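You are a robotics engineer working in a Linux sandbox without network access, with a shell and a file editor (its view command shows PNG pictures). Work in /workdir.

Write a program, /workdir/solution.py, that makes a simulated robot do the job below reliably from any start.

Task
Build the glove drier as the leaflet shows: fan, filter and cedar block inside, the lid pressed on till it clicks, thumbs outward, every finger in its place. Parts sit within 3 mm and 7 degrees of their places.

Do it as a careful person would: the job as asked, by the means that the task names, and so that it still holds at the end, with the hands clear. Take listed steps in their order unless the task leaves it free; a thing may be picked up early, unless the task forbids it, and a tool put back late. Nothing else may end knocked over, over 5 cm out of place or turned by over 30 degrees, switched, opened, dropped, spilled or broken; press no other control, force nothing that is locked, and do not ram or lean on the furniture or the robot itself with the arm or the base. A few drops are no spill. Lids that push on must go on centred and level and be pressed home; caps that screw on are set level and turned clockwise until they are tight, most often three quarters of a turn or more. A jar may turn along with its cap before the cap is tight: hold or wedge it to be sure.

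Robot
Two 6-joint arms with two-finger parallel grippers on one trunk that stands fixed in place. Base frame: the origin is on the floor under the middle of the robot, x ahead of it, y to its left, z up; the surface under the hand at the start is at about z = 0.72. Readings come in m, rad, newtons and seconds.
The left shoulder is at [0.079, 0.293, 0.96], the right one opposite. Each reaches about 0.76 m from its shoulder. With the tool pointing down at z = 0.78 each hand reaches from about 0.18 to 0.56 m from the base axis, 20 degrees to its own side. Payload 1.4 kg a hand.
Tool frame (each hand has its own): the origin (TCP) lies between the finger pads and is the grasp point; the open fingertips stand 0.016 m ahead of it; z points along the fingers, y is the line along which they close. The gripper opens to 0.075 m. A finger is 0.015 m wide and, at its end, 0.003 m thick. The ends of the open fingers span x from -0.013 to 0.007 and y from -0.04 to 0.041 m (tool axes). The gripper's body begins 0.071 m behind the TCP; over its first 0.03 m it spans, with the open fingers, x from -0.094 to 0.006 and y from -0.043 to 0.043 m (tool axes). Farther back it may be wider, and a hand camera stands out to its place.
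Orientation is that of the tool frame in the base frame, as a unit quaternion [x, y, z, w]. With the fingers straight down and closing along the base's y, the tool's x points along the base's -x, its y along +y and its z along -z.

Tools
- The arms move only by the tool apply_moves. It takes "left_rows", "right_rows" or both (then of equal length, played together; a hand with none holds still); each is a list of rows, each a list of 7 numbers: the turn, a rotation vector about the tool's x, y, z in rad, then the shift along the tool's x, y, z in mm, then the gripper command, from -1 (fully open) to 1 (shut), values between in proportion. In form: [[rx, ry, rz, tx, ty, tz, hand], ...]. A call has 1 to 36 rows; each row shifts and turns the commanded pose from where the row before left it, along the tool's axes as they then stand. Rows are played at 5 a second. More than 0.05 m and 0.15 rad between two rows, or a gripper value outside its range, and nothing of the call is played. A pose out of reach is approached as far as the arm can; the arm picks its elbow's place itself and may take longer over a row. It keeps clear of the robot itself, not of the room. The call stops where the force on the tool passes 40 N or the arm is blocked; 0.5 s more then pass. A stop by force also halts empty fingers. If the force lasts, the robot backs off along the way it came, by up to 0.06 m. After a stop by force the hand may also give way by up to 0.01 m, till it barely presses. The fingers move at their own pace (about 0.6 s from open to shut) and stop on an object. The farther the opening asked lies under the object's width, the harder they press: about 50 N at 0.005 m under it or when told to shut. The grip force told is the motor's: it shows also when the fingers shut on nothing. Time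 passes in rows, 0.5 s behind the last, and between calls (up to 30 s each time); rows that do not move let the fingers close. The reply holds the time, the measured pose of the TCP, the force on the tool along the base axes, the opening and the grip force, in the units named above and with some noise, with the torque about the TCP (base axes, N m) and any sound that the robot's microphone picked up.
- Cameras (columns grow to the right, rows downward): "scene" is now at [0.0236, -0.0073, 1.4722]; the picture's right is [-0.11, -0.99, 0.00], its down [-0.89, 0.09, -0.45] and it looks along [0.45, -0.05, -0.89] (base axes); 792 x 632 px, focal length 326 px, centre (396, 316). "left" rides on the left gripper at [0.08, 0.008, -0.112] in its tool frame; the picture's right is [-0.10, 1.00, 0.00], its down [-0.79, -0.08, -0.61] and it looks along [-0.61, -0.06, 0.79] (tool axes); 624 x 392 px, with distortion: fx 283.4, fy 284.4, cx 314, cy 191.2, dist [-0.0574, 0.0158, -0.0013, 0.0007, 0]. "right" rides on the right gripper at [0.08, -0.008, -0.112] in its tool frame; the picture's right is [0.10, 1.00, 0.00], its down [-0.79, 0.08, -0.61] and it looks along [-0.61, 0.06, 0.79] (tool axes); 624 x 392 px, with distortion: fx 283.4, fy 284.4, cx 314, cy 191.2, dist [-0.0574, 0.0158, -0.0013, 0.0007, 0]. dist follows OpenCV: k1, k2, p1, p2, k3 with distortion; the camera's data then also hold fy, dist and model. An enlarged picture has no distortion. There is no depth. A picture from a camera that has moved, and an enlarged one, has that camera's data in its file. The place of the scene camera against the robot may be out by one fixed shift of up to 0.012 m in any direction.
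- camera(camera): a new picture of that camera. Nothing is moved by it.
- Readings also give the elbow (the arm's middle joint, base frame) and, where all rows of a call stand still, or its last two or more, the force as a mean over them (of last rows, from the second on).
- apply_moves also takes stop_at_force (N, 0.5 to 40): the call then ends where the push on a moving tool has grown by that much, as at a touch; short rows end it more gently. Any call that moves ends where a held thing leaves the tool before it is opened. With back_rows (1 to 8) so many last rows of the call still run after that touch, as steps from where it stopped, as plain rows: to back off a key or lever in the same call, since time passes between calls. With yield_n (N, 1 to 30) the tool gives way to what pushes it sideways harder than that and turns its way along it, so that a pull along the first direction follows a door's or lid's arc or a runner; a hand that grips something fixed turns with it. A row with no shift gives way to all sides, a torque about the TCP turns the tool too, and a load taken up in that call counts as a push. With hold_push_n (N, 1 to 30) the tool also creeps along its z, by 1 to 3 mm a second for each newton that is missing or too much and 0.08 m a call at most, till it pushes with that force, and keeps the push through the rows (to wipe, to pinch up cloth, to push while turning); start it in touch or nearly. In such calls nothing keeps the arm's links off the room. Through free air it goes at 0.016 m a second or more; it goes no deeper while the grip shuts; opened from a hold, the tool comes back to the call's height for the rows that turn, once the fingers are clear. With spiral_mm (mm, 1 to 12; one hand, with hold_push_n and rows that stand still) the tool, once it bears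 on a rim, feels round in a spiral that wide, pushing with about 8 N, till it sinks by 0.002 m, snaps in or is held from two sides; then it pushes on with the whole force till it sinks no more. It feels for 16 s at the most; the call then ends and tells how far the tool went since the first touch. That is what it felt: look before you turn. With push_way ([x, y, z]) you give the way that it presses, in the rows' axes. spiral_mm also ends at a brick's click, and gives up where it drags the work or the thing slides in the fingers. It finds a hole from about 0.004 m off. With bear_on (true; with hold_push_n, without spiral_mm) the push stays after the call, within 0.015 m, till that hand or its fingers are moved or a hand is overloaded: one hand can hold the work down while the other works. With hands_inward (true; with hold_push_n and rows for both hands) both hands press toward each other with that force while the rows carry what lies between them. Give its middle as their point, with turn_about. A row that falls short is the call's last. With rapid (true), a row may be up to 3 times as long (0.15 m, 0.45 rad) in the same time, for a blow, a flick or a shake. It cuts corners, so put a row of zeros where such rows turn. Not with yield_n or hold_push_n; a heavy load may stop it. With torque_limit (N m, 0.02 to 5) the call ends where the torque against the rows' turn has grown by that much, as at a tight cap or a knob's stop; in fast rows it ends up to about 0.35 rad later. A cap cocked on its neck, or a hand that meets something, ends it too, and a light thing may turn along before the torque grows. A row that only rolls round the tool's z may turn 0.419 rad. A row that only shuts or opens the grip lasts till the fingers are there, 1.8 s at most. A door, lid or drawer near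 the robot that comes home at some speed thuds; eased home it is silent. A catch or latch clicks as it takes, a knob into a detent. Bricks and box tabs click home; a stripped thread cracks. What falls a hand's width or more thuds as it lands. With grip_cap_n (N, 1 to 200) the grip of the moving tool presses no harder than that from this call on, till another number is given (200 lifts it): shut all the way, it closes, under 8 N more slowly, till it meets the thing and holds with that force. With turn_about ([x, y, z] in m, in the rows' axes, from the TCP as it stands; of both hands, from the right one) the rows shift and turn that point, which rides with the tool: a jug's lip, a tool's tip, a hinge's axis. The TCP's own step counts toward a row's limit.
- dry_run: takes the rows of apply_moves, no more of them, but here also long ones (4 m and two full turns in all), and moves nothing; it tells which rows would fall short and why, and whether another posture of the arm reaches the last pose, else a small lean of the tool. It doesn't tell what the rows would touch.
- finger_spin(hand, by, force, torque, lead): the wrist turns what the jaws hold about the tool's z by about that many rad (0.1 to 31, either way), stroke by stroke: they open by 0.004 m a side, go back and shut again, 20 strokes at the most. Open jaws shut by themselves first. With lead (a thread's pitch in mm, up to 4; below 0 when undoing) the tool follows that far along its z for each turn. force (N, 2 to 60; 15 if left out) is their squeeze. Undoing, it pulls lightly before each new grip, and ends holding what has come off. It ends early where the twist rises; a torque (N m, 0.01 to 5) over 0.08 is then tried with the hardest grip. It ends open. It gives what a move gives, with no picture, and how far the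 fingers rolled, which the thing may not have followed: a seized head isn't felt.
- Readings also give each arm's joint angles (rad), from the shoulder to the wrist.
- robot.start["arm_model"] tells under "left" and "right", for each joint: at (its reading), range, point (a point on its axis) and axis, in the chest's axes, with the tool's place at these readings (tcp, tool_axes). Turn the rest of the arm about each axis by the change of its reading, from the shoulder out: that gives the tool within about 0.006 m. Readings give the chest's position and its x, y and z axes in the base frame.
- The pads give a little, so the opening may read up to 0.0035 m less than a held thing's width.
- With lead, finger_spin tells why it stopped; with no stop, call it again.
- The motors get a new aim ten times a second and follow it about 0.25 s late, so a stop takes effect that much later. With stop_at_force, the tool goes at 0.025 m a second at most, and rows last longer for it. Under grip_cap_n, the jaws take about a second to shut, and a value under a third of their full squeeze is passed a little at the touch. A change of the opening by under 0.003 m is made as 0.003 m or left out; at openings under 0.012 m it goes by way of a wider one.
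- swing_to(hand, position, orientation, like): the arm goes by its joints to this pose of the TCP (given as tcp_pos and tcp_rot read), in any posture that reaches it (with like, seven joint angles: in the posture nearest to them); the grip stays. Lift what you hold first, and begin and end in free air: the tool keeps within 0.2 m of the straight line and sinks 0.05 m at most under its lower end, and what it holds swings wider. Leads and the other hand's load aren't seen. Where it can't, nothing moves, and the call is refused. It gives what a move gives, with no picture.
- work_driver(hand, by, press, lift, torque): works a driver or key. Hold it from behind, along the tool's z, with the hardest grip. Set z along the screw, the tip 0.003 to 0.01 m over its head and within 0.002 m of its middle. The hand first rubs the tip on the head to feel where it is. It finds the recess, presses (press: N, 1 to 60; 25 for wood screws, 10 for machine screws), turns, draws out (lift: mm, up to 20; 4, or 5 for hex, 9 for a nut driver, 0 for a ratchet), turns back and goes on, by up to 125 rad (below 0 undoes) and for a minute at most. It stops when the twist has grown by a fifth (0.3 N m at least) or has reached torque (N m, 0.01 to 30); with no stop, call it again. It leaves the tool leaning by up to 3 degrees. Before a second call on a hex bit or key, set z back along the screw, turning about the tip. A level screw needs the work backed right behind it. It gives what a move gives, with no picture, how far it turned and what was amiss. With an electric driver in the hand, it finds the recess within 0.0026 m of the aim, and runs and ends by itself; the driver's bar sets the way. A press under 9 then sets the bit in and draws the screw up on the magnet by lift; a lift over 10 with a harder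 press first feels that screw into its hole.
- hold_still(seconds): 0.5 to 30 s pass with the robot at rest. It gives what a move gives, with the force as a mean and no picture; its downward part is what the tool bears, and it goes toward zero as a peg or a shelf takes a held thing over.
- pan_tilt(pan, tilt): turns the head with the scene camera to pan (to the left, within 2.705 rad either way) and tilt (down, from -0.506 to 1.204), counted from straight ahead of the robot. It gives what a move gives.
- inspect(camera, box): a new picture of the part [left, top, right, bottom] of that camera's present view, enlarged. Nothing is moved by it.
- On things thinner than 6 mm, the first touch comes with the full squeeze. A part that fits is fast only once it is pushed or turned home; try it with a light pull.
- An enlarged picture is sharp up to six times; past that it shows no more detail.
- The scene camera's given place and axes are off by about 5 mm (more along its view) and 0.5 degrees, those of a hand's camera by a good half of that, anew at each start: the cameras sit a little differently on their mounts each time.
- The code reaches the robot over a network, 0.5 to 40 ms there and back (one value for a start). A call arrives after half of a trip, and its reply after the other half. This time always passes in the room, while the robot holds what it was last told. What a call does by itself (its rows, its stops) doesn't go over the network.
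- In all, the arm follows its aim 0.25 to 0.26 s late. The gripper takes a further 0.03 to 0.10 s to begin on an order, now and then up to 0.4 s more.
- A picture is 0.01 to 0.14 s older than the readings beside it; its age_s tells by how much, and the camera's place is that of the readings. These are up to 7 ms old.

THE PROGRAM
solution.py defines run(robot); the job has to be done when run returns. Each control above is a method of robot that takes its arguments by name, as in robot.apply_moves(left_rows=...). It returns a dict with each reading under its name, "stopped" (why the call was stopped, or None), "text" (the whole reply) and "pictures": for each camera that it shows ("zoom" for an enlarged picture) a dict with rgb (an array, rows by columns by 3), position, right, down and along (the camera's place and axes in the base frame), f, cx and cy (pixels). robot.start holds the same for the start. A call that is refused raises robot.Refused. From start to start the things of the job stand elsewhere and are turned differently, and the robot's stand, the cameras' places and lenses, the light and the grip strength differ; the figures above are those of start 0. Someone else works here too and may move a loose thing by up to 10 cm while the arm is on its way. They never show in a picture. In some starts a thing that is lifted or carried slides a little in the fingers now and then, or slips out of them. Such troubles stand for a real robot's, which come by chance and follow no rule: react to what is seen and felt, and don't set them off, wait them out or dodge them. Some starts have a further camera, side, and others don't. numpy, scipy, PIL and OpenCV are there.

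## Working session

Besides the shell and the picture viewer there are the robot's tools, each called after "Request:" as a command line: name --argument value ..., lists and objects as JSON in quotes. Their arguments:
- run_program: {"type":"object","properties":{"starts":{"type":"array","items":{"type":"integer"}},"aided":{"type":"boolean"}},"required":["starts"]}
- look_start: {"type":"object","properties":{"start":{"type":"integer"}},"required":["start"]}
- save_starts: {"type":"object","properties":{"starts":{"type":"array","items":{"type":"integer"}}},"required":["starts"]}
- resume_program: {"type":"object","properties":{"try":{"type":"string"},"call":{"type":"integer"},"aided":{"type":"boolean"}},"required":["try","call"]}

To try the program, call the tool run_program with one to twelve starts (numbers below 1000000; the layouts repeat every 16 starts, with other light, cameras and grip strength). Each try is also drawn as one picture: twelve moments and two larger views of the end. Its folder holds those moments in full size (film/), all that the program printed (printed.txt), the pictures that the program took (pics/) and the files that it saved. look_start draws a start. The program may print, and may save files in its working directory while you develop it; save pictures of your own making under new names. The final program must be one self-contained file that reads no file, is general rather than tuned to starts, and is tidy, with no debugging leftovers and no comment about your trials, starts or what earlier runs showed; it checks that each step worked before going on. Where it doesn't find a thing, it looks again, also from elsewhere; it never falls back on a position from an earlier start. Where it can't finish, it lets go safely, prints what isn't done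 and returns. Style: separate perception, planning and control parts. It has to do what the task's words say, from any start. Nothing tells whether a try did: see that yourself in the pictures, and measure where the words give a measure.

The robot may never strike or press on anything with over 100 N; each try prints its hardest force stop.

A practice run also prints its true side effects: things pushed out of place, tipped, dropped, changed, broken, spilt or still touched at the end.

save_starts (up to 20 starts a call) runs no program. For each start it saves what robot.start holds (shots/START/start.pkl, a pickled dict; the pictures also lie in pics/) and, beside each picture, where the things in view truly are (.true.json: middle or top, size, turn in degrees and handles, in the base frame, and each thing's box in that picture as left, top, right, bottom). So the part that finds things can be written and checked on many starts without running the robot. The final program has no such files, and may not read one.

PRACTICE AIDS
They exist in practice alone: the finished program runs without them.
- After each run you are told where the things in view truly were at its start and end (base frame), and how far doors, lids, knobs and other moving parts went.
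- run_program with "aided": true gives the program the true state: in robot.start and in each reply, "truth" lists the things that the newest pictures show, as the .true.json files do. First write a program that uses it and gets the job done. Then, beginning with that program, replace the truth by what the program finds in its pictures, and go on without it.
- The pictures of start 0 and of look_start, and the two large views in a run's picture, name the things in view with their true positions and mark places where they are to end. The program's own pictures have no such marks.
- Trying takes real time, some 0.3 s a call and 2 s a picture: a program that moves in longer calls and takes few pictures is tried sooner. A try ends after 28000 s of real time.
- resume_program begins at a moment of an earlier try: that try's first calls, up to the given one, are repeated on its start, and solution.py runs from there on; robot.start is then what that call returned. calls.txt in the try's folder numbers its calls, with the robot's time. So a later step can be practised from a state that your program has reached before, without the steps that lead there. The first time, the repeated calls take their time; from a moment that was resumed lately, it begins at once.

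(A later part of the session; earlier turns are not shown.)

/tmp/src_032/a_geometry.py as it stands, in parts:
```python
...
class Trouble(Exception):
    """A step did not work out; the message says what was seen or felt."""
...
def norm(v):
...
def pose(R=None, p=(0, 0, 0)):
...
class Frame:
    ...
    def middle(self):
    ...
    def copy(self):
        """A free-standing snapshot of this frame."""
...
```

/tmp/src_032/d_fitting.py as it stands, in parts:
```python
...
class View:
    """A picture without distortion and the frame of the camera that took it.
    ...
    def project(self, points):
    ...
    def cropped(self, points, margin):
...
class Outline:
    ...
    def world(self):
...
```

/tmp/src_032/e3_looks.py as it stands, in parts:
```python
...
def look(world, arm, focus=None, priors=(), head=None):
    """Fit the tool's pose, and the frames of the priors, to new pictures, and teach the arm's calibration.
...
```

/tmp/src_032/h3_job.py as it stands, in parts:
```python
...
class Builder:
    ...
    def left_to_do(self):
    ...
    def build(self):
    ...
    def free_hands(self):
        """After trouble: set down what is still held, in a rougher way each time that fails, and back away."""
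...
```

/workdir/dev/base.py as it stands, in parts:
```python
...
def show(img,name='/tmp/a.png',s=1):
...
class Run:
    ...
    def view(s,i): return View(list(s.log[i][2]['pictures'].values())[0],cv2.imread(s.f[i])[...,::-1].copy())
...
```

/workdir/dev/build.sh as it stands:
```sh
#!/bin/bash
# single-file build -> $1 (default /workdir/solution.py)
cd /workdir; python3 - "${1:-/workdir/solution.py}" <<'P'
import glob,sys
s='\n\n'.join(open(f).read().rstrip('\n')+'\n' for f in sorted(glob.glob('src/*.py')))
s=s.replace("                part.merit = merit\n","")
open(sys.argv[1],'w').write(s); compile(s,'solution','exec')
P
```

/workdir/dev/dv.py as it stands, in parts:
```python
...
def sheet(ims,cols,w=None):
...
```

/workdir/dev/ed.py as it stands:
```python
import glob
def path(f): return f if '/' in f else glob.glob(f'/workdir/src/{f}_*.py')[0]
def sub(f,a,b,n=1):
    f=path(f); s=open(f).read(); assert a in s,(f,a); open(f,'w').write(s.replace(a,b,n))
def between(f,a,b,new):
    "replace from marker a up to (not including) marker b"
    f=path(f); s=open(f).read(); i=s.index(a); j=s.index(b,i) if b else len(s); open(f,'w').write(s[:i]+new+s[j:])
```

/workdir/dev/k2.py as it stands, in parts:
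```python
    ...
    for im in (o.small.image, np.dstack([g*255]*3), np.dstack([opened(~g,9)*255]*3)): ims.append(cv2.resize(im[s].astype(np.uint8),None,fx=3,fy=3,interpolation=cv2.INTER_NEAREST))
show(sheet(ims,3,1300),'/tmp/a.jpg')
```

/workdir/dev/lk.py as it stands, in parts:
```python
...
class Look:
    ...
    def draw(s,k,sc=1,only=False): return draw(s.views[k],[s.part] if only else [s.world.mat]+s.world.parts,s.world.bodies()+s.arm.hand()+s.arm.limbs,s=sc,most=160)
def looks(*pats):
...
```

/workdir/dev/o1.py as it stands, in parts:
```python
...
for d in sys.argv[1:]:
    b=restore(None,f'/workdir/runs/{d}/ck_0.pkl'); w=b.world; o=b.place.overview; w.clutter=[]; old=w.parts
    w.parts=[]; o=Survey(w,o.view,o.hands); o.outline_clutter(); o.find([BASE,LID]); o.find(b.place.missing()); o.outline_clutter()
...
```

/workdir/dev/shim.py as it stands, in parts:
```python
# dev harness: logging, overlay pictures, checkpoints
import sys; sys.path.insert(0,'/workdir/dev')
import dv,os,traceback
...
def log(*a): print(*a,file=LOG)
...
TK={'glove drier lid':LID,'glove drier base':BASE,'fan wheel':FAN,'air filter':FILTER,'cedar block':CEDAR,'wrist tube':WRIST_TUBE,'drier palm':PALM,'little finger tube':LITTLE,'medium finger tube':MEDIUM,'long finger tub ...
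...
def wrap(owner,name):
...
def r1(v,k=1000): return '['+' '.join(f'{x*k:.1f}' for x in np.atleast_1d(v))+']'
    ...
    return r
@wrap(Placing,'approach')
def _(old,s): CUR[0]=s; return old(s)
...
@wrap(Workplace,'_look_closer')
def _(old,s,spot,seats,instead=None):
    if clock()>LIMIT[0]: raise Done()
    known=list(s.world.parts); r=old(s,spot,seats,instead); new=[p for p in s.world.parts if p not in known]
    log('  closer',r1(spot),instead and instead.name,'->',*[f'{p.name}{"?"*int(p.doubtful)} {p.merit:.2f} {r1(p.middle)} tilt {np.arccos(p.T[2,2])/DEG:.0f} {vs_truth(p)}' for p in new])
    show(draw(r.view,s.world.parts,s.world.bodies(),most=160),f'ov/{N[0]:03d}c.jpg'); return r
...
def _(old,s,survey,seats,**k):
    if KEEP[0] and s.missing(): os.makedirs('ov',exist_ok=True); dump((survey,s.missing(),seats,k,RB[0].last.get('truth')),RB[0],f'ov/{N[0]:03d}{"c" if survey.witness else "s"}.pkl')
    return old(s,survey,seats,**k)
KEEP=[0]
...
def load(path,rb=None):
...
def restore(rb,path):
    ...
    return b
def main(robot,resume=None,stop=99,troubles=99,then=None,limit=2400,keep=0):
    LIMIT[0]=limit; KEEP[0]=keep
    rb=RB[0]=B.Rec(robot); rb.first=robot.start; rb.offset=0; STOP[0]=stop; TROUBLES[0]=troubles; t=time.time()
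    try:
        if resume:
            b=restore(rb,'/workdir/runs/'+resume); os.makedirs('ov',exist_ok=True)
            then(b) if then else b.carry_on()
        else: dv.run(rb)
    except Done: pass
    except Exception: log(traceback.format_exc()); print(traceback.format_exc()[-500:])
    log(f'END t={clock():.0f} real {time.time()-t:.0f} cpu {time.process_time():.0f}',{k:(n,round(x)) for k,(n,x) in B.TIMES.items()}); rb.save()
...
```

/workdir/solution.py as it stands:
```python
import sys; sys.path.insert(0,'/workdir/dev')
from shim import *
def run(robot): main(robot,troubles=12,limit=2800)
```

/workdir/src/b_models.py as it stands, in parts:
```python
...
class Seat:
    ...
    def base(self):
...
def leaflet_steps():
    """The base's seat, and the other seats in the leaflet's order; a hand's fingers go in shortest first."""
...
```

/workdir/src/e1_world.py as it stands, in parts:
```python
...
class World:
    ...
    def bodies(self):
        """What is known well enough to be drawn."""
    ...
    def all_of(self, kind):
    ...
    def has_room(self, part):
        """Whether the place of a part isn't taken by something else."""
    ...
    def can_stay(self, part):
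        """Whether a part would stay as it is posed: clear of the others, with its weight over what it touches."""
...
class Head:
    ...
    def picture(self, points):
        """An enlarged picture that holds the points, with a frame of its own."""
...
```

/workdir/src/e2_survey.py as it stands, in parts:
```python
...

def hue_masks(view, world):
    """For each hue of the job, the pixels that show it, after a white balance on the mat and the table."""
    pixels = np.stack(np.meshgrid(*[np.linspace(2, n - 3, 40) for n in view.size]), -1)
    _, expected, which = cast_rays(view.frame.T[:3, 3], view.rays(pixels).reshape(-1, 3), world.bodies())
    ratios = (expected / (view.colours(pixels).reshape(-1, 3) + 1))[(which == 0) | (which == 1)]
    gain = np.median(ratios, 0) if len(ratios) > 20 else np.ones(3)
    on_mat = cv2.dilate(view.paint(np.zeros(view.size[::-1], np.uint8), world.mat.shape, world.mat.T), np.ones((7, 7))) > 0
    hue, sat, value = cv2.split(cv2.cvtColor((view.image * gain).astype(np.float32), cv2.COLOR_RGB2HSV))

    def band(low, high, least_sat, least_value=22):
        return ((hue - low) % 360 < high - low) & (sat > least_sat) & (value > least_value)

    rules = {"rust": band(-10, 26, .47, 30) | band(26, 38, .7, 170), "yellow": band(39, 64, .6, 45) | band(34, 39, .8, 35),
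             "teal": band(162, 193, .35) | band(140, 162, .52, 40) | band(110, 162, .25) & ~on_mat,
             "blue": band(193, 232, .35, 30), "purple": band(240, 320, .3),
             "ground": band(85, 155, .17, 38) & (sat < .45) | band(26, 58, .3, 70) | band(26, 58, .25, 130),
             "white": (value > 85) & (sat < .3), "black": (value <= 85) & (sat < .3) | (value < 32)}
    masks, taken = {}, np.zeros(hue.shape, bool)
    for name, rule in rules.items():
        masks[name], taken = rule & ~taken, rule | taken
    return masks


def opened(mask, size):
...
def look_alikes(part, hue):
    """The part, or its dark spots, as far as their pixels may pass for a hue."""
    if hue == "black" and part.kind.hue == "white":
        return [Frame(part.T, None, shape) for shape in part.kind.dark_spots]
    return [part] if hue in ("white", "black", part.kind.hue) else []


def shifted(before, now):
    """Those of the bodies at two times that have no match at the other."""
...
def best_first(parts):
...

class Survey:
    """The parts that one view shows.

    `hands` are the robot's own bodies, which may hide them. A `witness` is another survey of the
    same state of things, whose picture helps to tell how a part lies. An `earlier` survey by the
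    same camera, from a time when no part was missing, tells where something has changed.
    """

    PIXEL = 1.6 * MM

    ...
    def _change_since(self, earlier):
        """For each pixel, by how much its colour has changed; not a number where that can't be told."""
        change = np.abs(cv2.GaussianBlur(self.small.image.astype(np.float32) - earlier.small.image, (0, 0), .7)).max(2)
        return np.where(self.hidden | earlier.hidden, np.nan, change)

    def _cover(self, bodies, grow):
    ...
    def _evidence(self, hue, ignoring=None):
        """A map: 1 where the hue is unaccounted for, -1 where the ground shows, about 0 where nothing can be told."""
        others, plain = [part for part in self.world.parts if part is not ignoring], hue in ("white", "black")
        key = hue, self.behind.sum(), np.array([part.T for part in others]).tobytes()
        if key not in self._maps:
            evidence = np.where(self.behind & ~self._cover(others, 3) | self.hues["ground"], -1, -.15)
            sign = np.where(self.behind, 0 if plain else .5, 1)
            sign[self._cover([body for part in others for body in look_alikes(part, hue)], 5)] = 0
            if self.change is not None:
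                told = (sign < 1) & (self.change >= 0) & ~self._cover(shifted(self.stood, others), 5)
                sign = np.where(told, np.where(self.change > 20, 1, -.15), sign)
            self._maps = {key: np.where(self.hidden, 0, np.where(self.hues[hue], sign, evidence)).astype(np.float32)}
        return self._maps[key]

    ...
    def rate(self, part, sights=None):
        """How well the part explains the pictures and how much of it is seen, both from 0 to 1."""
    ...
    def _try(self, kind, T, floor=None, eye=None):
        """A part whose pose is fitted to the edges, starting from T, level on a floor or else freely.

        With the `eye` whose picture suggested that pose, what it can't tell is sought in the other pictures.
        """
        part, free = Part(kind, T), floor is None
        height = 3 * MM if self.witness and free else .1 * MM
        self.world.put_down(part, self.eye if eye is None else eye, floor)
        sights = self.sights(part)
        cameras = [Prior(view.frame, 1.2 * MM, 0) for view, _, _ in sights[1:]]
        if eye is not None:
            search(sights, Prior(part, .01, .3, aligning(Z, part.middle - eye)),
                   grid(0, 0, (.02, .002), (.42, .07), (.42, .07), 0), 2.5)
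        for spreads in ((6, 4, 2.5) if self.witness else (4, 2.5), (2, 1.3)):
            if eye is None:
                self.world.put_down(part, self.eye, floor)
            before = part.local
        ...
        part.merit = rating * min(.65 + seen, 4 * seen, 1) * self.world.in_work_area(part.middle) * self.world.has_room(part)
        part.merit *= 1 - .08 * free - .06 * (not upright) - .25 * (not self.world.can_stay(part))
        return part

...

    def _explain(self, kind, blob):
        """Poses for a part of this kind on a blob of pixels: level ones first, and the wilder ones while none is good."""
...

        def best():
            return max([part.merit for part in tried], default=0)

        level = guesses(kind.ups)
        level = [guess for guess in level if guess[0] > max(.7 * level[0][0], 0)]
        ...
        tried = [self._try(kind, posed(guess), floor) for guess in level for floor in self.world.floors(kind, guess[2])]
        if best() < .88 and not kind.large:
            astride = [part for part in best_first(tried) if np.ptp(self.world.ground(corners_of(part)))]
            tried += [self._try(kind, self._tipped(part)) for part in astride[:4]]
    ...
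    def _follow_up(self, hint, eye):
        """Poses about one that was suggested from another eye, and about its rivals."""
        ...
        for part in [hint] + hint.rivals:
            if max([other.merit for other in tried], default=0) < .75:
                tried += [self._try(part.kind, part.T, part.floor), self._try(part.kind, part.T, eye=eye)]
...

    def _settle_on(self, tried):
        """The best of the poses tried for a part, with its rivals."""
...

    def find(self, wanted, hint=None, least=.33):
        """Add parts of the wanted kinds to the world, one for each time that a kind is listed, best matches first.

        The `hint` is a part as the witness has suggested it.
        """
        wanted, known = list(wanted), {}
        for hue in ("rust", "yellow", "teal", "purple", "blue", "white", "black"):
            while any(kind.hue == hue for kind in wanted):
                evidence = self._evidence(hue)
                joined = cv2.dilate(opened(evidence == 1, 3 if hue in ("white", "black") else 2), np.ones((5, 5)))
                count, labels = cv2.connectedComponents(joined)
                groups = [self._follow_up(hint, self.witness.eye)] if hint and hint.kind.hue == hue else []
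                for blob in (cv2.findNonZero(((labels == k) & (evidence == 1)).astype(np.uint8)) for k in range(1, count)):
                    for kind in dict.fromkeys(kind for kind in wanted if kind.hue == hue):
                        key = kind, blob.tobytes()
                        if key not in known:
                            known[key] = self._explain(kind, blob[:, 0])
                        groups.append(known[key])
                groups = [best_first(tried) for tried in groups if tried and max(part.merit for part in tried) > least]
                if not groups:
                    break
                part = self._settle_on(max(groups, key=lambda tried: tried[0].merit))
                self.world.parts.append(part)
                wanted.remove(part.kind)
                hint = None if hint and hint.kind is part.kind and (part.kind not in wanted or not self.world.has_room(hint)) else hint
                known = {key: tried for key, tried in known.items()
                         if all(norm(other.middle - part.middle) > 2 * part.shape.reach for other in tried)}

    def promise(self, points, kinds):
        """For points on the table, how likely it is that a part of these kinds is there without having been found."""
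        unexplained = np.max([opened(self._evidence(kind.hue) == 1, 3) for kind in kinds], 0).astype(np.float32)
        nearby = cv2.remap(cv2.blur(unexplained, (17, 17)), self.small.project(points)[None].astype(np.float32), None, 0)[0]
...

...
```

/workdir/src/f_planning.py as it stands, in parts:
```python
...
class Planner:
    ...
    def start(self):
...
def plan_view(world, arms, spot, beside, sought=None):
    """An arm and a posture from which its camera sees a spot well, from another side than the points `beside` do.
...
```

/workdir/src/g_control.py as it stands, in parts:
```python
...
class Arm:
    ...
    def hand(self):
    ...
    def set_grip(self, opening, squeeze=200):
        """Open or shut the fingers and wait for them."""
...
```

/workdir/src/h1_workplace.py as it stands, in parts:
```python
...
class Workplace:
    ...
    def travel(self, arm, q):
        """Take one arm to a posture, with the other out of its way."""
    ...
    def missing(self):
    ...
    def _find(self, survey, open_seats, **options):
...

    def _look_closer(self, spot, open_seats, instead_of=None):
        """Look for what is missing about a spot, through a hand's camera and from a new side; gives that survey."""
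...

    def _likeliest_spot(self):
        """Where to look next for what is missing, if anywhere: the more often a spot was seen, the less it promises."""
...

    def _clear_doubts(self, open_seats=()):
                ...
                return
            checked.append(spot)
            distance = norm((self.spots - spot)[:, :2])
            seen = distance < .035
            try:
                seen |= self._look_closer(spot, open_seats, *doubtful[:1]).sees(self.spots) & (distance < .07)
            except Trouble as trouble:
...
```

```bash
cd /workdir && cat > /tmp/t.py <<'E'
import sys; sys.path.insert(0,'/workdir/dev')
from shim import *
@wrap(Survey,'_explain')
def _(old,s,kind,blob):
    t=time.process_time(); r=old(s,kind,blob)
    if kind.hue=='black' and r: print(kind.name,len(blob),blob.mean(0).round(),f'{time.process_time()-t:.1f}s',*[f"{p.merit:.2f}{r1(p.middle[:2])}t{np.arccos(p.T[2,2])/DEG:.0f}{'F' if p.floor else ''}{np.round(s.rate(p),2)}{int(s.world.can_stay(p))}" for p in best_first(r)[:4]])
    return r
ims=[]
for d in sys.argv[1:]:
    b=restore(None,f'/workdir/runs/{d}/ck_0.pkl'); w=b.world; o=b.place.overview; old=w.parts
    o=Survey(w,o.view,o.hands); blk=[p for p in old if p.kind.hue=='black']
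    for p in blk: print('was',p.name,r1(p.middle),np.round(o.rate(p),2))
    w.parts=[p for p in old if p not in blk]; o.find(b.place.missing())
    p=max(blk,key=lambda p:min(norm(p.middle-q.middle) for q in w.parts)); v=o.view.cropped(p.middle+box(.08,.08,.03),0); ims.append(cv2.resize(draw(v,w.parts,w.bodies(),s=2),(450,400)))
show(sheet(ims,2),'/tmp/a.jpg')
E
python3 /tmp/t.py 028_start35 028_start43 | cut -c1-260
```

```text
was wrist tube [353.9 198.9 758.0] [0.81 1.  ]
was fan [552.8 437.2 741.0] [0.82 1.  ]
was wrist tube [445.5 -279.0 758.0] [0.79 1.  ]
fan 24 [612.  18.] 0.6s 0.28[688.7 -60.0]t41[0.41 1.  ]0 0.24[688.1 -60.1]t138[0.39 1.  ]0 0.23[688.3 -60.5]t42[0.35 1.  ]0
wrist tube 24 [612.  18.] 1.3s 0.35[689.2 -61.0]t85[0.4 1. ]1 0.33[688.9 -58.8]t77[0.38 1.  ]1 0.32[681.0 -61.2]t45[0.48 1.  ]0 0.28[686.6 -55.4]t135[0.46 1.  ]0
fan 24 [632.  18.] 0.6s 0.28[688.7 -60.0]t41[0.41 1.  ]0 0.24[688.1 -60.1]t138[0.39 1.  ]0 0.23[689.2 -60.5]t45[0.34 1.  ]0
wrist tube 24 [632.  18.] 1.4s 0.35[688.3 -59.0]t79[0.41 1.  ]1 0.32[681.0 -61.2]t45[0.48 1.  ]0 0.28[686.6 -55.4]t135[0.46 1.  ]0 0.25[687.7 -61.4]t133[0.42 1.  ]0
fan 652 [371.  80.] 1.1s 0.82[552.6 437.0]t0F[0.82 1.  ]1 0.77[552.5 437.0]t1[0.84 1.  ]1 0.72[540.4 426.7]t90F[0.77 1.  ]1 0.71[540.4 426.6]t90F[0.76 1.  ]1
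wrist tube 652 [371.  80.] 2.2s 0.39[534.3 415.3]t41[0.42 1.  ]1 0.37[540.9 424.9]t117[0.43 1.  ]1 0.35[543.2 425.6]t1[0.38 1.  ]1 0.35[542.4 425.4]t0F[0.35 1.  ]1
fan 605 [749. 122.] 1.0s 0.72[440.5 -276.3]t90F[0.76 1.  ]1 0.70[440.6 -276.1]t90F[0.74 1.  ]1 0.70[440.6 -276.1]t90F[0.74 1.  ]1 0.68[440.3 -276.2]t89[0.79 1.  ]1
wrist tube 605 [749. 122.] 1.2s 0.73[435.7 -271.8]t169[0.85 1.  ]1 0.69[444.6 -279.1]t0F[0.69 1.  ]1 0.67[444.7 -279.2]t0F[0.67 1.  ]1 0.67[444.7 -279.2]t0F[0.67 1.  ]1
fan 887 [590. 144.] 2.1s 0.29[382.2 86.3]t117[0.48 1.  ]0 0.28[381.7 80.7]t61[0.46 1.  ]0 0.28[382.1 93.6]t64[0.46 1.  ]0 0.27[383.0 86.4]t64[0.43 1.  ]0
wrist tube 887 [590. 144.] 2.2s 0.20[411.7 89.5]t90F[0.22 0.83]1 0.18[411.6 84.6]t90F[0.19 0.84]1 0.18[411.0 84.6]t90F[0.19 0.89]1 0.16[411.5 86.6]t90F[0.17 0.84]1
fan 624 [478. 170.] 1.8s 0.50[351.0 196.9]t90F[0.53 1.  ]1 0.49[349.3 197.6]t118[0.57 1.  ]1 0.48[351.6 195.4]t90F[0.51 1.  ]1 0.48[350.9 197.3]t60[0.56 1.  ]1
wrist tube 624 [478. 170.] 0.4s 0.75[353.6 199.0]t0F[0.75 1.  ]1 0.75[353.6 199.0]t0F[0.75 1.  ]1 0.75[353.6 199.0]t0F[0.75 1.  ]1 0.75[353.6 199.0]t0F[0.75 1.  ]1
wrist tube 53 [639. 200.] 1.4s 0.15[262.7 -71.2]t32[0.17 1.  ]1 0.14[261.8 -70.0]t178[0.17 1.  ]1 0.14[268.6 -72.6]t8[0.15 1.  ]1 0.13[268.2 -71.5]t141[0.21 1.  ]0
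fan 61 [552. 201.] 0.9s 0.20[265.6 65.1]t90F[0.21 1.  ]1 0.17[264.7 66.0]t90F[0.18 1.  ]1 0.17[265.6 65.5]t90F[0.18 1.  ]1 0.15[265.7 66.7]t97[0.18 1.  ]1
wrist tube 61 [552. 201.] 1.2s 0.17[260.2 64.5]t178[0.2 1. ]1 0.14[261.3 65.1]t32[0.15 1.  ]1 0.14[266.5 65.2]t141[0.23 1.  ]0 0.09[266.8 64.9]t10[0.14 1.  ]0
fan 489 [595. 231.] 1.3s 0.20[267.3 -71.4]t90F[0.21 1.  ]1 0.19[267.3 -71.4]t90F[0.21 1.  ]1 0.19[267.3 -71.4]t90F[0.2 1. ]1 0.18[267.2 -71.5]t91[0.21 1.  ]1
wrist tube 489 [595. 231.] 1.5s 0.14[261.8 -70.3]t175[0.16 1.  ]1 0.13[268.7 -72.5]t8[0.14 1.  ]1 0.13[271.9 -70.9]t99[0.21 1.  ]0 0.12[268.4 -71.4]t141[0.19 1.  ]0
was wrist tube [379.4 -288.8 758.0] [0.81 1.  ]
was wrist tube [530.4 397.2 755.7] [0.8 1. ]
was fan [601.4 400.5 736.3] [0.35 1.  ]
fan 1405 [378. 227.] 1.0s 0.37[525.2 392.8]t64[0.43 1.  ]1 0.35[525.9 393.2]t112[0.41 1.  ]1 0.32[526.3 393.7]t67[0.38 1.  ]1 0.31[526.3 393.3]t69[0.37 1.  ]1
wrist tube 1405 [378. 227.] 1.1s 0.33[530.3 396.7]t0F[0.33 1.  ]1 0.29[542.2 400.8]t90F[0.3 1. ]1 0.26[539.9 398.5]t92[0.3 1. ]1 0.25[535.8 392.9]t77[0.29 1.  ]1
fan 35 [273. 269.] 0.2s 0.07[469.3 581.6]t141[0.24 0.13]0 0.07[471.0 585.8]t33[0.23 0.11]0 0.06[471.2 586.2]t148[0.23 0.1 ]0
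wrist tube 35 [273. 269.] 0.8s 0.22[488.6 578.1]t150[0.39 0.27]0 0.15[490.6 582.1]t31[0.24 0.17]1 0.15[490.1 591.2]t90F[0.28 0.15]1 0.15[487.1 587.7]t89[0.25 0.17]1
fan 283 [804. 281.] 1.1s 0.54[376.9 -287.4]t120[0.62 1.  ]1 0.52[376.5 -287.0]t119[0.6 1. ]1 0.48[378.4 -287.3]t104[0.55 1.  ]1 0.47[377.3 -287.8]t60[0.55 1.  ]1
wrist tube 283 [804. 281.] 1.7s 0.74[378.8 -288.5]t1[0.81 1.  ]1 0.48[382.3 -291.4]t114[0.78 1.  ]0 0.33[373.2 -288.1]t135[0.55 1.  ]0 0.28[374.7 -285.3]t19[0.42 1.  ]0
fan 323 [648. 292.] 1.7s 0.21[397.0 -69.4]t59[0.35 1.  ]0 0.19[397.0 -69.3]t121[0.31 1.  ]0 0.19[397.0 -69.3]t121[0.31 1.  ]0 0.13[421.7 -85.2]t92[0.15 0.99]1
wrist tube 323 [648. 292.] 2.2s 0.15[400.9 -85.8]t91[0.25 1.  ]0 0.15[399.8 -85.0]t86[0.25 1.  ]0 0.15[399.8 -71.6]t87[0.25 1.  ]0 0.14[393.8 -69.5]t45[0.21 1.  ]0
fan 255 [466. 308.] 1.3s 0.16[368.7 205.3]t60[0.27 1.  ]0 0.14[371.3 203.4]t120[0.23 1.  ]0 0.13[371.3 203.4]t120[0.21 1.  ]0 0.09[378.7 212.2]t89[0.15 1.  ]0
wrist tube 255 [466. 308.] 2.0s 0.17[358.5 213.1]t47[0.28 1.  ]0 0.17[356.4 212.9]t29[0.25 1.  ]0 0.16[365.6 214.0]t125[0.27 1.  ]0 0.15[369.1 207.3]t126[0.25 1.  ]0
wrist tube 114 [577. 292.] 0.7s 0.05[410.0 31.0]t37[0.08 1.  ]0 0.05[410.9 31.6]t148[0.08 1.  ]0 0.03[411.6 29.8]t147[0.05 1.  ]0
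wrist tube 129 [537. 293.] 0.5s 0.06[405.4 67.7]t47[0.1 1. ]0 0.05[404.2 70.4]t128[0.09 1.  ]0
fan 21 [613. 292.] 0.6s 0.21[398.2 -69.7]t116[0.34 1.  ]0 0.19[398.3 -69.7]t64[0.32 1.  ]0 0.19[398.3 -69.6]t64[0.32 1.  ]0
fan 842 [774. 312.] 1.2s 0.50[376.6 -287.2]t60[0.58 1.  ]1 0.49[378.3 -287.2]t104[0.56 1.  ]1 0.48[376.7 -287.2]t120[0.56 1.  ]1 0.47[376.7 -287.2]t120[0.55 1.  ]1
wrist tube 842 [774. 312.] 0.4s 0.80[379.1 -288.7]t0F[0.8 1. ]1 0.80[379.1 -288.7]t0F[0.8 1. ]1 0.43[381.1 -290.5]t0F[0.43 1.  ]1 0.40[379.6 -289.8]t0F[0.4 1. ]1
fan 71 [553. 353.] 1.0s 0.22[280.6 64.9]t90F[0.24 1.  ]1 0.22[280.7 65.1]t90F[0.23 1.  ]1 0.21[280.7 64.9]t90F[0.22 1.  ]1 0.19[280.1 60.9]t90F[0.2 1. ]1
wrist tube 71 [553. 353.] 1.7s 0.18[276.4 65.6]t33[0.19 1.  ]1 0.16[275.1 66.5]t174[0.19 1.  ]1 0.15[282.4 66.6]t8[0.16 1.  ]1 0.14[281.2 66.8]t3[0.16 1.  ]1
fan 73 [644. 353.] 1.0s 0.22[280.0 -70.7]t90F[0.24 1.  ]1 0.22[280.0 -70.6]t90F[0.24 1.  ]1 0.22[280.0 -70.8]t90F[0.24 1.  ]1 0.20[280.0 -68.8]t90F[0.21 1.  ]1
wrist tube 73 [644. 353.] 1.6s 0.22[277.9 -70.7]t21[0.23 1.  ]1 0.14[275.9 -71.0]t33[0.15 1.  ]1 0.13[280.2 -70.8]t5[0.14 1.  ]1 0.12[281.7 -71.5]t138[0.19 1.  ]0
fan 532 [599. 385.] 1.4s 0.23[280.0 -70.8]t90F[0.25 1.  ]1 0.23[280.0 -70.7]t90F[0.24 1.  ]1 0.22[280.0 -70.7]t90F[0.24 1.  ]1 0.18[280.0 -69.5]t95[0.2 1. ]1
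wrist tube 532 [599. 385.] 1.8s 0.15[276.0 -70.7]t33[0.16 1.  ]1 0.14[285.5 -72.1]t99[0.22 1.  ]0 0.13[274.4 -70.0]t177[0.15 1.  ]1 0.13[282.9 -72.3]t118[0.21 1.  ]0
wrist tube 61 [513. 428.] 0.5s 0.10[167.3 167.2]t152[0.36 0.11]0 0.07[170.4 165.7]t68[0.27 0.1 ]0 0.05[169.4 170.8]t26[0.27 0.07]0
fan 283 [804. 281.] 1.4s 0.12[413.7 -303.6]t56[0.2 1. ]0 0.12[414.7 -304.4]t125[0.19 1.  ]0 0.11[414.0 -302.4]t56[0.19 1.  ]0 0.07[424.9 -313.0]t92[0.12 1.  ]0
wrist tube 283 [804. 281.] 2.1s 0.19[419.6 -319.1]t153[0.32 1.  ]0 0.19[416.5 -315.9]t141[0.31 1.  ]0 0.18[411.9 -323.3]t30[0.26 1.  ]0 0.13[417.5 -325.4]t95[0.22 1.  ]0
wrist tube 557 [384. 212.] 3.8s 0.37[581.9 393.8]t90F[0.39 0.9 ]1 0.35[582.8 394.5]t84[0.41 0.9 ]1 0.34[565.5 374.7]t120[0.56 1.  ]0 0.29[582.8 390.5]t3[0.32 0.95]1
```

View /tmp/a.jpg

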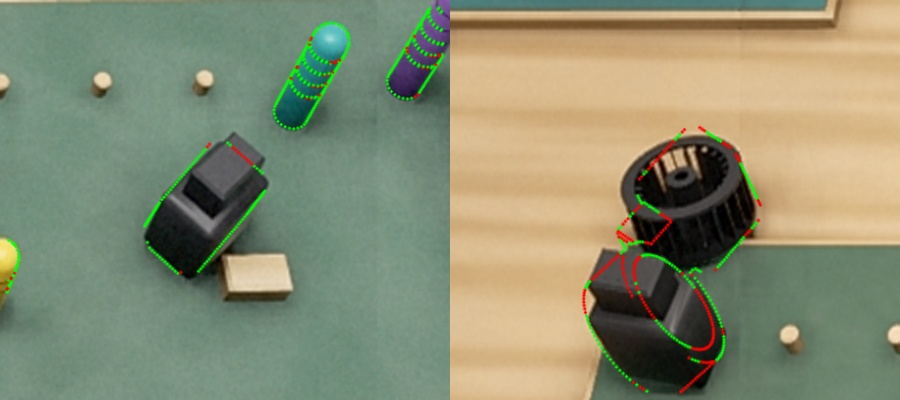

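```bash
cd /workdir && cat runs/02[89]_*/log.txt runs/03[012]_*/log.txt | grep closer | grep -o '[a-z]*?* 0\.[0-9][0-9] \[[^]]*\] tilt [0-9]* \(e-t\[[^]]*\]\)\?' | awk '$2<0.6' | cut -c1-75 | sort -k2,2 | tail -22; python3 - <<'E'
import sys; sys.path.insert(0,'dev')
from ed import *
sub('e2',"part.merit *= 1 - .08 * free - .06 * (not upright) - .25 * (not self.world.can_stay(part))","part.merit *= 1 - .08 * free - .06 * (not upright) - .1 * (part.T[2, 2] < -.7) - .25 * (not self.world.can_stay(part))")
sub('e2',"told = (sign < 1) & (self.change >= 0) & ~self._cover(shifted(self.stood, others), 5)","told = ((sign < 1) | self._cover(others, 3)) & (self.change >= 0) & ~self._cover(shifted(self.stood, others), 5)")
sub('e2',"""        if best() < .88 and not kind.large:
            astride""","""        if len(blob) < .12 * size ** 2:
            return tried
        if best() < .88 and not kind.large:
            astride""")
sub('e2',"def find(self, wanted, hint=None, least=.33):","def find(self, wanted, hints=(), least=.33):")
sub('e2',"The `hint` is a part as the witness has suggested it.","The `hints` are parts as the witness has suggested them.")
sub('e2',"""                groups = [self._follow_up(hint, self.witness.eye)] if hint and hint.kind.hue == hue else []
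                for blob in (cv2.findNonZero(((labels == k) & (evidence == 1)).astype(np.uint8)) for k in range(1, count)):
                    for kind in dict.fromkeys(kind for kind in wanted if kind.hue == hue):
                        key = kind, blob.tobytes()
                        if key not in known:
                            known[key] = self._explain(kind, blob[:, 0])
                        groups.append(known[key])
                groups = [best_first(tried) for tried in groups if tried and max(part.merit for part in tried) > least]
                if not groups:
                    break
                part = self._settle_on(max(groups, key=lambda tried: tried[0].merit))
                self.world.parts.append(part)
                wanted.remove(part.kind)
                hint = None if hint and hint.kind is part.kind and (part.kind not in wanted or not self.world.has_room(hint)) else hint
""","""                blobs = [cv2.findNonZero(((labels == k) & (evidence == 1)).astype(np.uint8))[:, 0] for k in range(1, count)]
                groups = [[]]
                for kind in dict.fromkeys(kind for kind in wanted if kind.hue == hue):
                    leads = [((kind, blob.tobytes()), self._explain, kind, blob) for blob in blobs]
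                    leads += [(hint, self._follow_up, hint, self.witness.eye) for hint in hints if hint.kind is kind]
                    for key, method, *arguments in leads:
                        if key not in known:
                            known[key] = method(*arguments)
                        groups.append(known[key])
                tried = max(groups, key=best_merit)
                if best_merit(tried) < least:
                    break
                part = self._settle_on(tried)
                self.world.parts.append(part)
                wanted.remove(part.kind)
""")
sub('e2',"""class Survey:
""","""def best_merit(parts):
    return max([part.merit for part in parts], default=0)


class Survey:
""")
sub('e2',"""        def best():
            return max([part.merit for part in tried], default=0)

""","")
s=open(path('e2')).read().replace('best()','best_merit(tried)').replace("max([other.merit for other in tried], default=0)","best_merit(tried)"); open(path('e2'),'w').write(s)
between('h1','    def _look_closer(','    def _likeliest_spot','''    def _look_closer(self, spot, open_seats, suspects):
        """Look for what is missing about a spot, through a hand's camera and from a new side; gives that survey.

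        The `suspects` are doubtful parts there, which are forgotten unless they are found again.
        """
        earlier = [self.overview] + [survey for there, survey in self.looks if norm(there - spot) < .04]
        arm, q = plan_view(self.world, self.arms, spot, np.array([survey.eye for survey in earlier]), *suspects[:1])
        self.travel(arm, q)
        look(self.world, arm)
        view = arm.picture(np.vstack([spot + box(.06, .06, .025)] + [part.middle + box(*[part.shape.reach] * 3) for part in suspects]))
        view.frame = arm.eye.copy()
        self.world.parts = [part for part in self.world.parts if part not in suspects]
        survey = Survey(self.world, view, arm.hand(), earlier[-1])
        self.looks.append((spot, survey))
        self._find(survey, open_seats, hints=suspects, least=.4)
        return survey

''')
sub('h1',"""            checked.append(spot)
""","""            checked.append(spot)
            suspects = [part for part in doubtful if part.kind.hue == doubtful[0].kind.hue and norm(part.middle - spot) < .09]
""")
sub('h1',"open_seats, *doubtful[:1])","open_seats, suspects)")
sub('dev/shim.py',"def _(old,s,spot,seats,instead=None):","def _(old,s,spot,seats,instead):")
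sub('dev/shim.py',"instead and instead.name,'->'","*[p.name for p in instead],'->'")
sub('dev/build.sh','''s=s.replace("                part.merit = merit\\n","")\n''','')
E
cat dev/mk.sh
```

```text
finger? 0.33 [490.1 -109.0 738.7] tilt 100 e-t[-13.9 15.0 -22.3]
palm? 0.34 [477.7 -67.7 788.0] tilt 8 e-t[5.7 4.3 -31.0]
thumb? 0.41 [550.3 -372.4 728.9] tilt 90 
thumb? 0.45 [616.4 -91.5 727.9] tilt 89 
palm? 0.48 [621.5 -410.3 735.1] tilt 85 
thumb? 0.50 [605.7 364.1 728.9] tilt 90 e-t[-1.3 -16.9 -0.1]
finger 0.51 [606.0 -7.7 737.9] tilt 76 e-t[-5.0 0.3 0.9]
finger? 0.51 [215.3 174.5 761.0] tilt 0 e-t[-1.7 -0.5 -0.0]
finger? 0.51 [600.5 69.9 752.0] tilt 0 e-t[-9.5 0.9 -0.0]
tube? 0.51 [372.3 400.3 752.4] tilt 9 e-t[-1.7 -10.7 -1.6]
finger? 0.53 [215.4 174.5 761.0] tilt 0 e-t[-1.6 -0.5 -0.0]
finger? 0.54 [214.9 174.3 761.0] tilt 0 e-t[-2.1 -0.7 -0.0]
finger? 0.54 [215.3 175.0 761.0] tilt 0 e-t[-1.7 -0.0 -0.0]
finger? 0.55 [215.3 174.9 761.0] tilt 0 e-t[-1.7 -0.1 -0.0]
thumb? 0.55 [604.6 364.8 728.9] tilt 90 e-t[-2.4 -16.2 -0.1]
fan? 0.56 [601.4 400.5 736.3] tilt 14 e-t[9.4 -5.5 -1.7]
fan? 0.56 [601.4 402.1 736.1] tilt 15 e-t[9.4 -3.9 -1.9]
thumb? 0.56 [523.8 -295.3 754.2] tilt 1 
tube? 0.56 [377.4 413.2 753.7] tilt 14 
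thumb? 0.57 [555.3 -373.0 728.0] tilt 87 
finger? 0.59 [545.7 -60.1 752.0] tilt 0 e-t[-0.3 -0.1 0.0]
#!/bin/bash
# dev solution: mk.sh "resume=...,stop=..."
printf "import sys; sys.path.insert(0,'/workdir/dev')\nfrom shim import *\ndef run(robot): main(robot,$1)\n" > /workdir/solution.py
```

```bash
cd /workdir && python3 - <<'E'
import sys; sys.path.insert(0,'dev')
from ed import *
sub('e2',"if best_merit(tried) < least:","if best_merit(tried) < least * (1.3 if hue in PLAIN else 1):")
sub('h1',"hints=suspects, least=.4)","hints=suspects)")
s=open(path('e2')).read().replace('hue in ("white", "black", part.kind.hue)','hue in (*PLAIN, part.kind.hue)').replace('hue in ("white", "black")','hue in PLAIN').replace('"purple", "blue", "white", "black")','"purple", "blue", *PLAIN)').replace('def hue_masks(','PLAIN = ("white", "black")\n\n\ndef hue_masks(',1); open(path('e2'),'w').write(s)
sub('dev/shim.py',"def main(robot,resume=None,stop=99,troubles=99,then=None,limit=2400,keep=0):\n","def main(robot,resume=None,stop=99,troubles=99,then=None,limit=2400,keep=0,drops=0,first=0):\n    if drops: import inject; inject.arm(drops,first,robot)\n")
sub('dev/shim.py',"    return old(s,survey,seats,**k)","""    known=list(s.world.parts); miss=s.missing(); old(s,survey,seats,**k)
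    if miss and not survey.witness:
        b=s.world.all_of(BASE)[0]; tru=RB[0].last.get('truth') or []; tb=[t for t in tru if TK.get(t['name']) is BASE]; off=(b.middle-tb[0]['centre'])*[1,1,0] if tb else 0
        for t in tru:
            if TK.get(t['name']) in miss and not any(p.kind is TK[t['name']] and norm(p.middle-t['centre']-off)<.012 for p in known): log('  TRUE',t['name'],r1(t['centre']+off),'rel',r1(t['centre']+off-b.T[:3,3]),'tilt',t.get('tilt',0))
        log('  over',*[f'{p.name} {p.merit:.2f} {r1(p.middle)} tilt {np.arccos(p.T[2,2])/DEG:.0f}' for p in s.world.parts if p not in known])""")
E
cat > dev/inject.py <<'E'
# dev only: let parts go on the way to their seats, and skip seats that fail
from shim import *
def arm(p,first,robot):
    rng=np.random.default_rng(int(abs(robot.start['left_tcp_pos'][0]*1e4+robot.start['right_tcp_pos'][1]*1e6))); done=set(); on=[0]
    Builder.MOST_SETBACKS=5
    @wrap(Fitting,'approach')
    def _(old,s):
        k=[x.name for x in leaflet_steps()[1]].index(s.seat.name)
        on[0]=s.seat.name not in done and k>=first and rng.random()<p; done.add(s.seat.name); old(s)
    @wrap(Arm,'follow')
    def _(old,s,path,free=True):
        if not (on[0] and s.held): return old(s,path,free)
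        on[0]=0; d=norm((s.model.pose(path)[:,:3,3]-s.model.pose(path[-1])[:3,3])[:,:2]); k=int(np.argmax(d<=max(rng.uniform(-.02,.11),1e-5)))
        old(s,path[:max(k+1,3)],free); log('  DROP',s.held.name,'rel',r1(s.held.middle-CUR[0].seat.base.T[:3,3]))
        s.set_grip(min(s.width+.01,OPEN)); s.set_grip(0); raise Trouble('injected drop')
    @wrap(Workplace,'_likeliest_spot')
    def _(old,s): return old(s) if len(s.looks)<10 else None
    @wrap(Builder,'carry_on')
    def _(old,s):
        while True:
            try: return old(s)
            except Trouble as t:
                seat=s.left_to_do()[0]; log('!! SKIP',seat.name,t); s.free_hands()
                under=lambda x:x is seat or x.holder is not None and under(x.holder)
                s.steps=[x for x in s.steps if not under(x)]
                for k in s.place.missing(): s.place.kinds.remove(k)
E
cat > /tmp/t.py <<'E'
import sys; sys.path.insert(0,'/workdir/dev')
from shim import *
# 74: the palm on the lid, from the saved mosaic
b=restore(None,'runs/032_start74/ck_7.pkl'); w=b.world; o=b.place.overview
L=pickle.load(open('runs/032_start74/log.pkl','rb')); pics=[l for l in L if l[2].get('pictures')]
num=sorted({int(f.split('/')[-1].split('_')[0]) for f in glob.glob('runs/032_start74/pics/*.png')})
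def mosaic(t):
    ks=[k for k,l in enumerate(pics) if l[0]=='inspect' and l[1]['camera']=='scene' and l[1]['box'][2]-l[1]['box'][0]==264 and t<l[2].get('clock',0) ]
    return ks
clock_=0; ks=[]
k=0
for l in L:
    clock_=l[2].get('clock',clock_)
    if l[2].get('pictures'):
        if clock_>967 and l[0]=='inspect' and l[1]['camera']=='scene' and len(ks)<6: ks.append((k,l))
        k+=1
it=iter(ks)
def enl(box):
    k,l=next(it); p=dict(l[2]['pictures']['zoom']); p['rgb']=cv2.imread(f'runs/032_start74/pics/{num[k]:03d}_zoom.png')[...,::-1].copy(); return View.of(p,b.place.head.frame)
b.place.head._enlarged=enl; v=b.place.head.mosaic()
o.stands=[p.copy() for p in w.parts]
lost=[p for p in w.all_of(PALM) if p.parent is None][0]; w.parts.remove(lost)
s=Survey(w,v,o.hands,None,o); t=time.time(); s.find([PALM],least=.2); p=w.parts[-1]
print(p.name,p.merit,r1(p.middle),np.arccos(p.T[2,2])/DEG,p.floor,[(round(r.merit,2),r1(r.middle),round(np.arccos(r.T[2,2])/DEG)) for r in p.rivals],time.time()-t)
print([t for t in ks[-1][1][2].get('truth',[]) if 'palm' in t['name']])
c=v.cropped(p.middle+box(.08,.12,.04),0); e=s._evidence('white',p); px=s.small.project(p.middle).astype(int); e=((e[px[1]-60:px[1]+60,px[0]-90:px[0]+90]+1)*127).astype(np.uint8)
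show(sheet([cv2.resize(draw(c,w.parts,w.bodies(),s=2),(540,360)),cv2.resize(np.dstack([e]*3),(540,360))],2),'/tmp/a.jpg')
E
python3 /tmp/t.py | cut -c1-700
```

```text
palm 0.27287589085455155 [468.5 -56.6 792.6] 90.00000000123264 0.7785945694908943 [(np.float64(0.25), '[470.0 -56.2 792.6]', 90), (np.float64(0.16), '[471.4 -56.7 792.6]', 90), (np.float64(0.14), '[475.3 -35.9 792.6]', 90), (np.float64(0.14), '[468.7 -59.2 792.6]', 90), (np.float64(0.13), '[466.8 -55.2 792.6]', 90)] 3.3522768020629883
[{'name': 'drier palm', 'centre': [0.472, -0.072, 0.819], 'size': [0.123, 0.028, 0.078], 'yaw': -82.0, 'tilt': 0, 'foot_top_z': [0.78, 0.858]}, {'name': 'drier palm', 'centre': [0.421, 0.036, 0.859], 'size': [0.123, 0.028, 0.078], 'yaw': 87.0, 'tilt': 0, 'foot_top_z': [0.82, 0.898]}]
```

View /tmp/a.jpg

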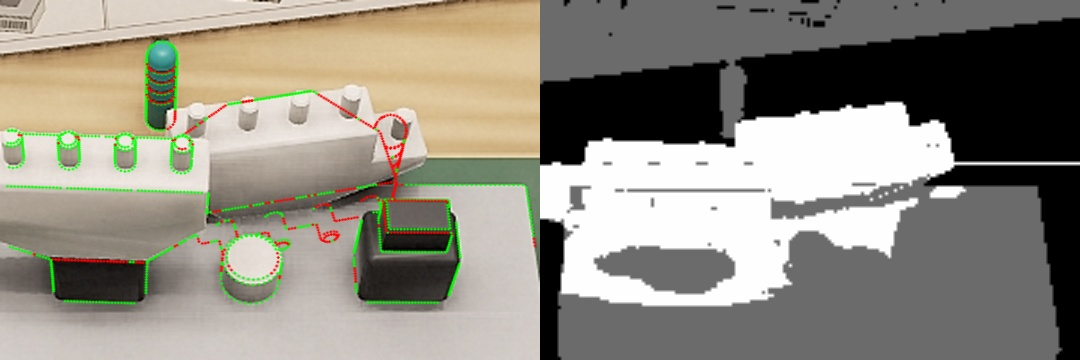

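```bash
cd /workdir && python3 - <<'E'
import sys; sys.path.insert(0,'dev')
from ed import *
sub('e2','''"""For each pixel, by how much its colour has changed; not a number where that can't be told."""
        change = np.abs(cv2.GaussianBlur(self.small.image.astype(np.float32) - earlier.small.image, (0, 0), .7)).max(2)
''','''"""For each pixel, by how much its colour has changed, below 0 if to a darker one; not a number where hidden."""
        change = cv2.GaussianBlur(self.small.image.astype(np.float32) - earlier.small.image, (0, 0), .7)
        change = np.copysign(np.abs(change).max(2), change.sum(2))
''')
sub('e2',"sign = np.where(self.behind, 0 if plain else .5, 1)","sign = np.where(self.behind, 0 if plain else .4, 1)")
sub('e2',"""& (self.change >= 0) & ~self._cover(shifted(self.stood, others), 5)
                sign = np.where(told, np.where(self.change > 20, 1, -.15), sign)""","""& np.isfinite(self.change)
                novelty = np.select([self.change > 20, self.change < -20], [1, .5 if hue == "white" else 1], -.15)   # or a shadow
                sign = np.where(told & ~self._cover(shifted(self.stood, others), 5), novelty, sign)""")
sub('e2',"""                evidence = self._evidence(hue)
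                joined = cv2.dilate(opened(evidence == 1, 3""","""                signs = self._evidence(hue) > .45
                joined = cv2.dilate(opened(signs, 3""")
sub('e2',"((labels == k) & (evidence == 1))","((labels == k) & signs)")
sub('e2',"opened(self._evidence(kind.hue) == 1, 3)","opened(self._evidence(kind.hue) > .45, 3)")
s=open('/tmp/t.py').read()
a=s.index("clock_=0; ks=[]"); b=s.index("o.stands=")
s=s[:a]+'''def mos(t):
    clock_=0; ks=[]; k=0
    for l in L:
        clock_=l[2].get('clock',clock_)
        if l[2].get('pictures'):
            if clock_>t and l[0]=='inspect' and l[1]['camera']=='scene' and l[1]['box'][2]-l[1]['box'][0]==264 and len(ks)<6: ks.append((k,l))
            k+=1
    it=iter(ks)
    def enl(box):
        k,l=next(it); p=dict(l[2]['pictures']['zoom']); p['rgb']=cv2.imread(f'runs/032_start74/pics/{num[k]:03d}_zoom.png')[...,::-1].copy(); return View.of(p,b.place.head.frame)
    b.place.head._enlarged=enl; return b.place.head.mosaic(),ks
v0,_=mos(880); v,ks=mos(967); o=Survey(w,v0,o.hands)
'''+s[b:]
s=s.replace("print([t for t in ks[-1]","0 and print([t for t in ks[-1]").replace("round(r.merit,2)","float(round(r.merit,2))")
open('/tmp/t.py','w').write(s)
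E
python3 /tmp/t.py | cut -c1-500
```

```text
palm 0.8995525953929986 [472.9 -72.9 817.7] 0.693158502238094 None [(0.4, '[510.0 -85.7 743.0]', 90), (0.35, '[485.6 -73.2 793.9]', 95), (0.26, '[481.6 -78.8 804.5]', 99), (0.07, '[400.2 -67.9 900.1]', 148)] 5.441146373748779
```

```bash
cd /workdir
dev/mk.sh "limit=4200,keep=1,drops=.55"
```

```text
(no output)
```

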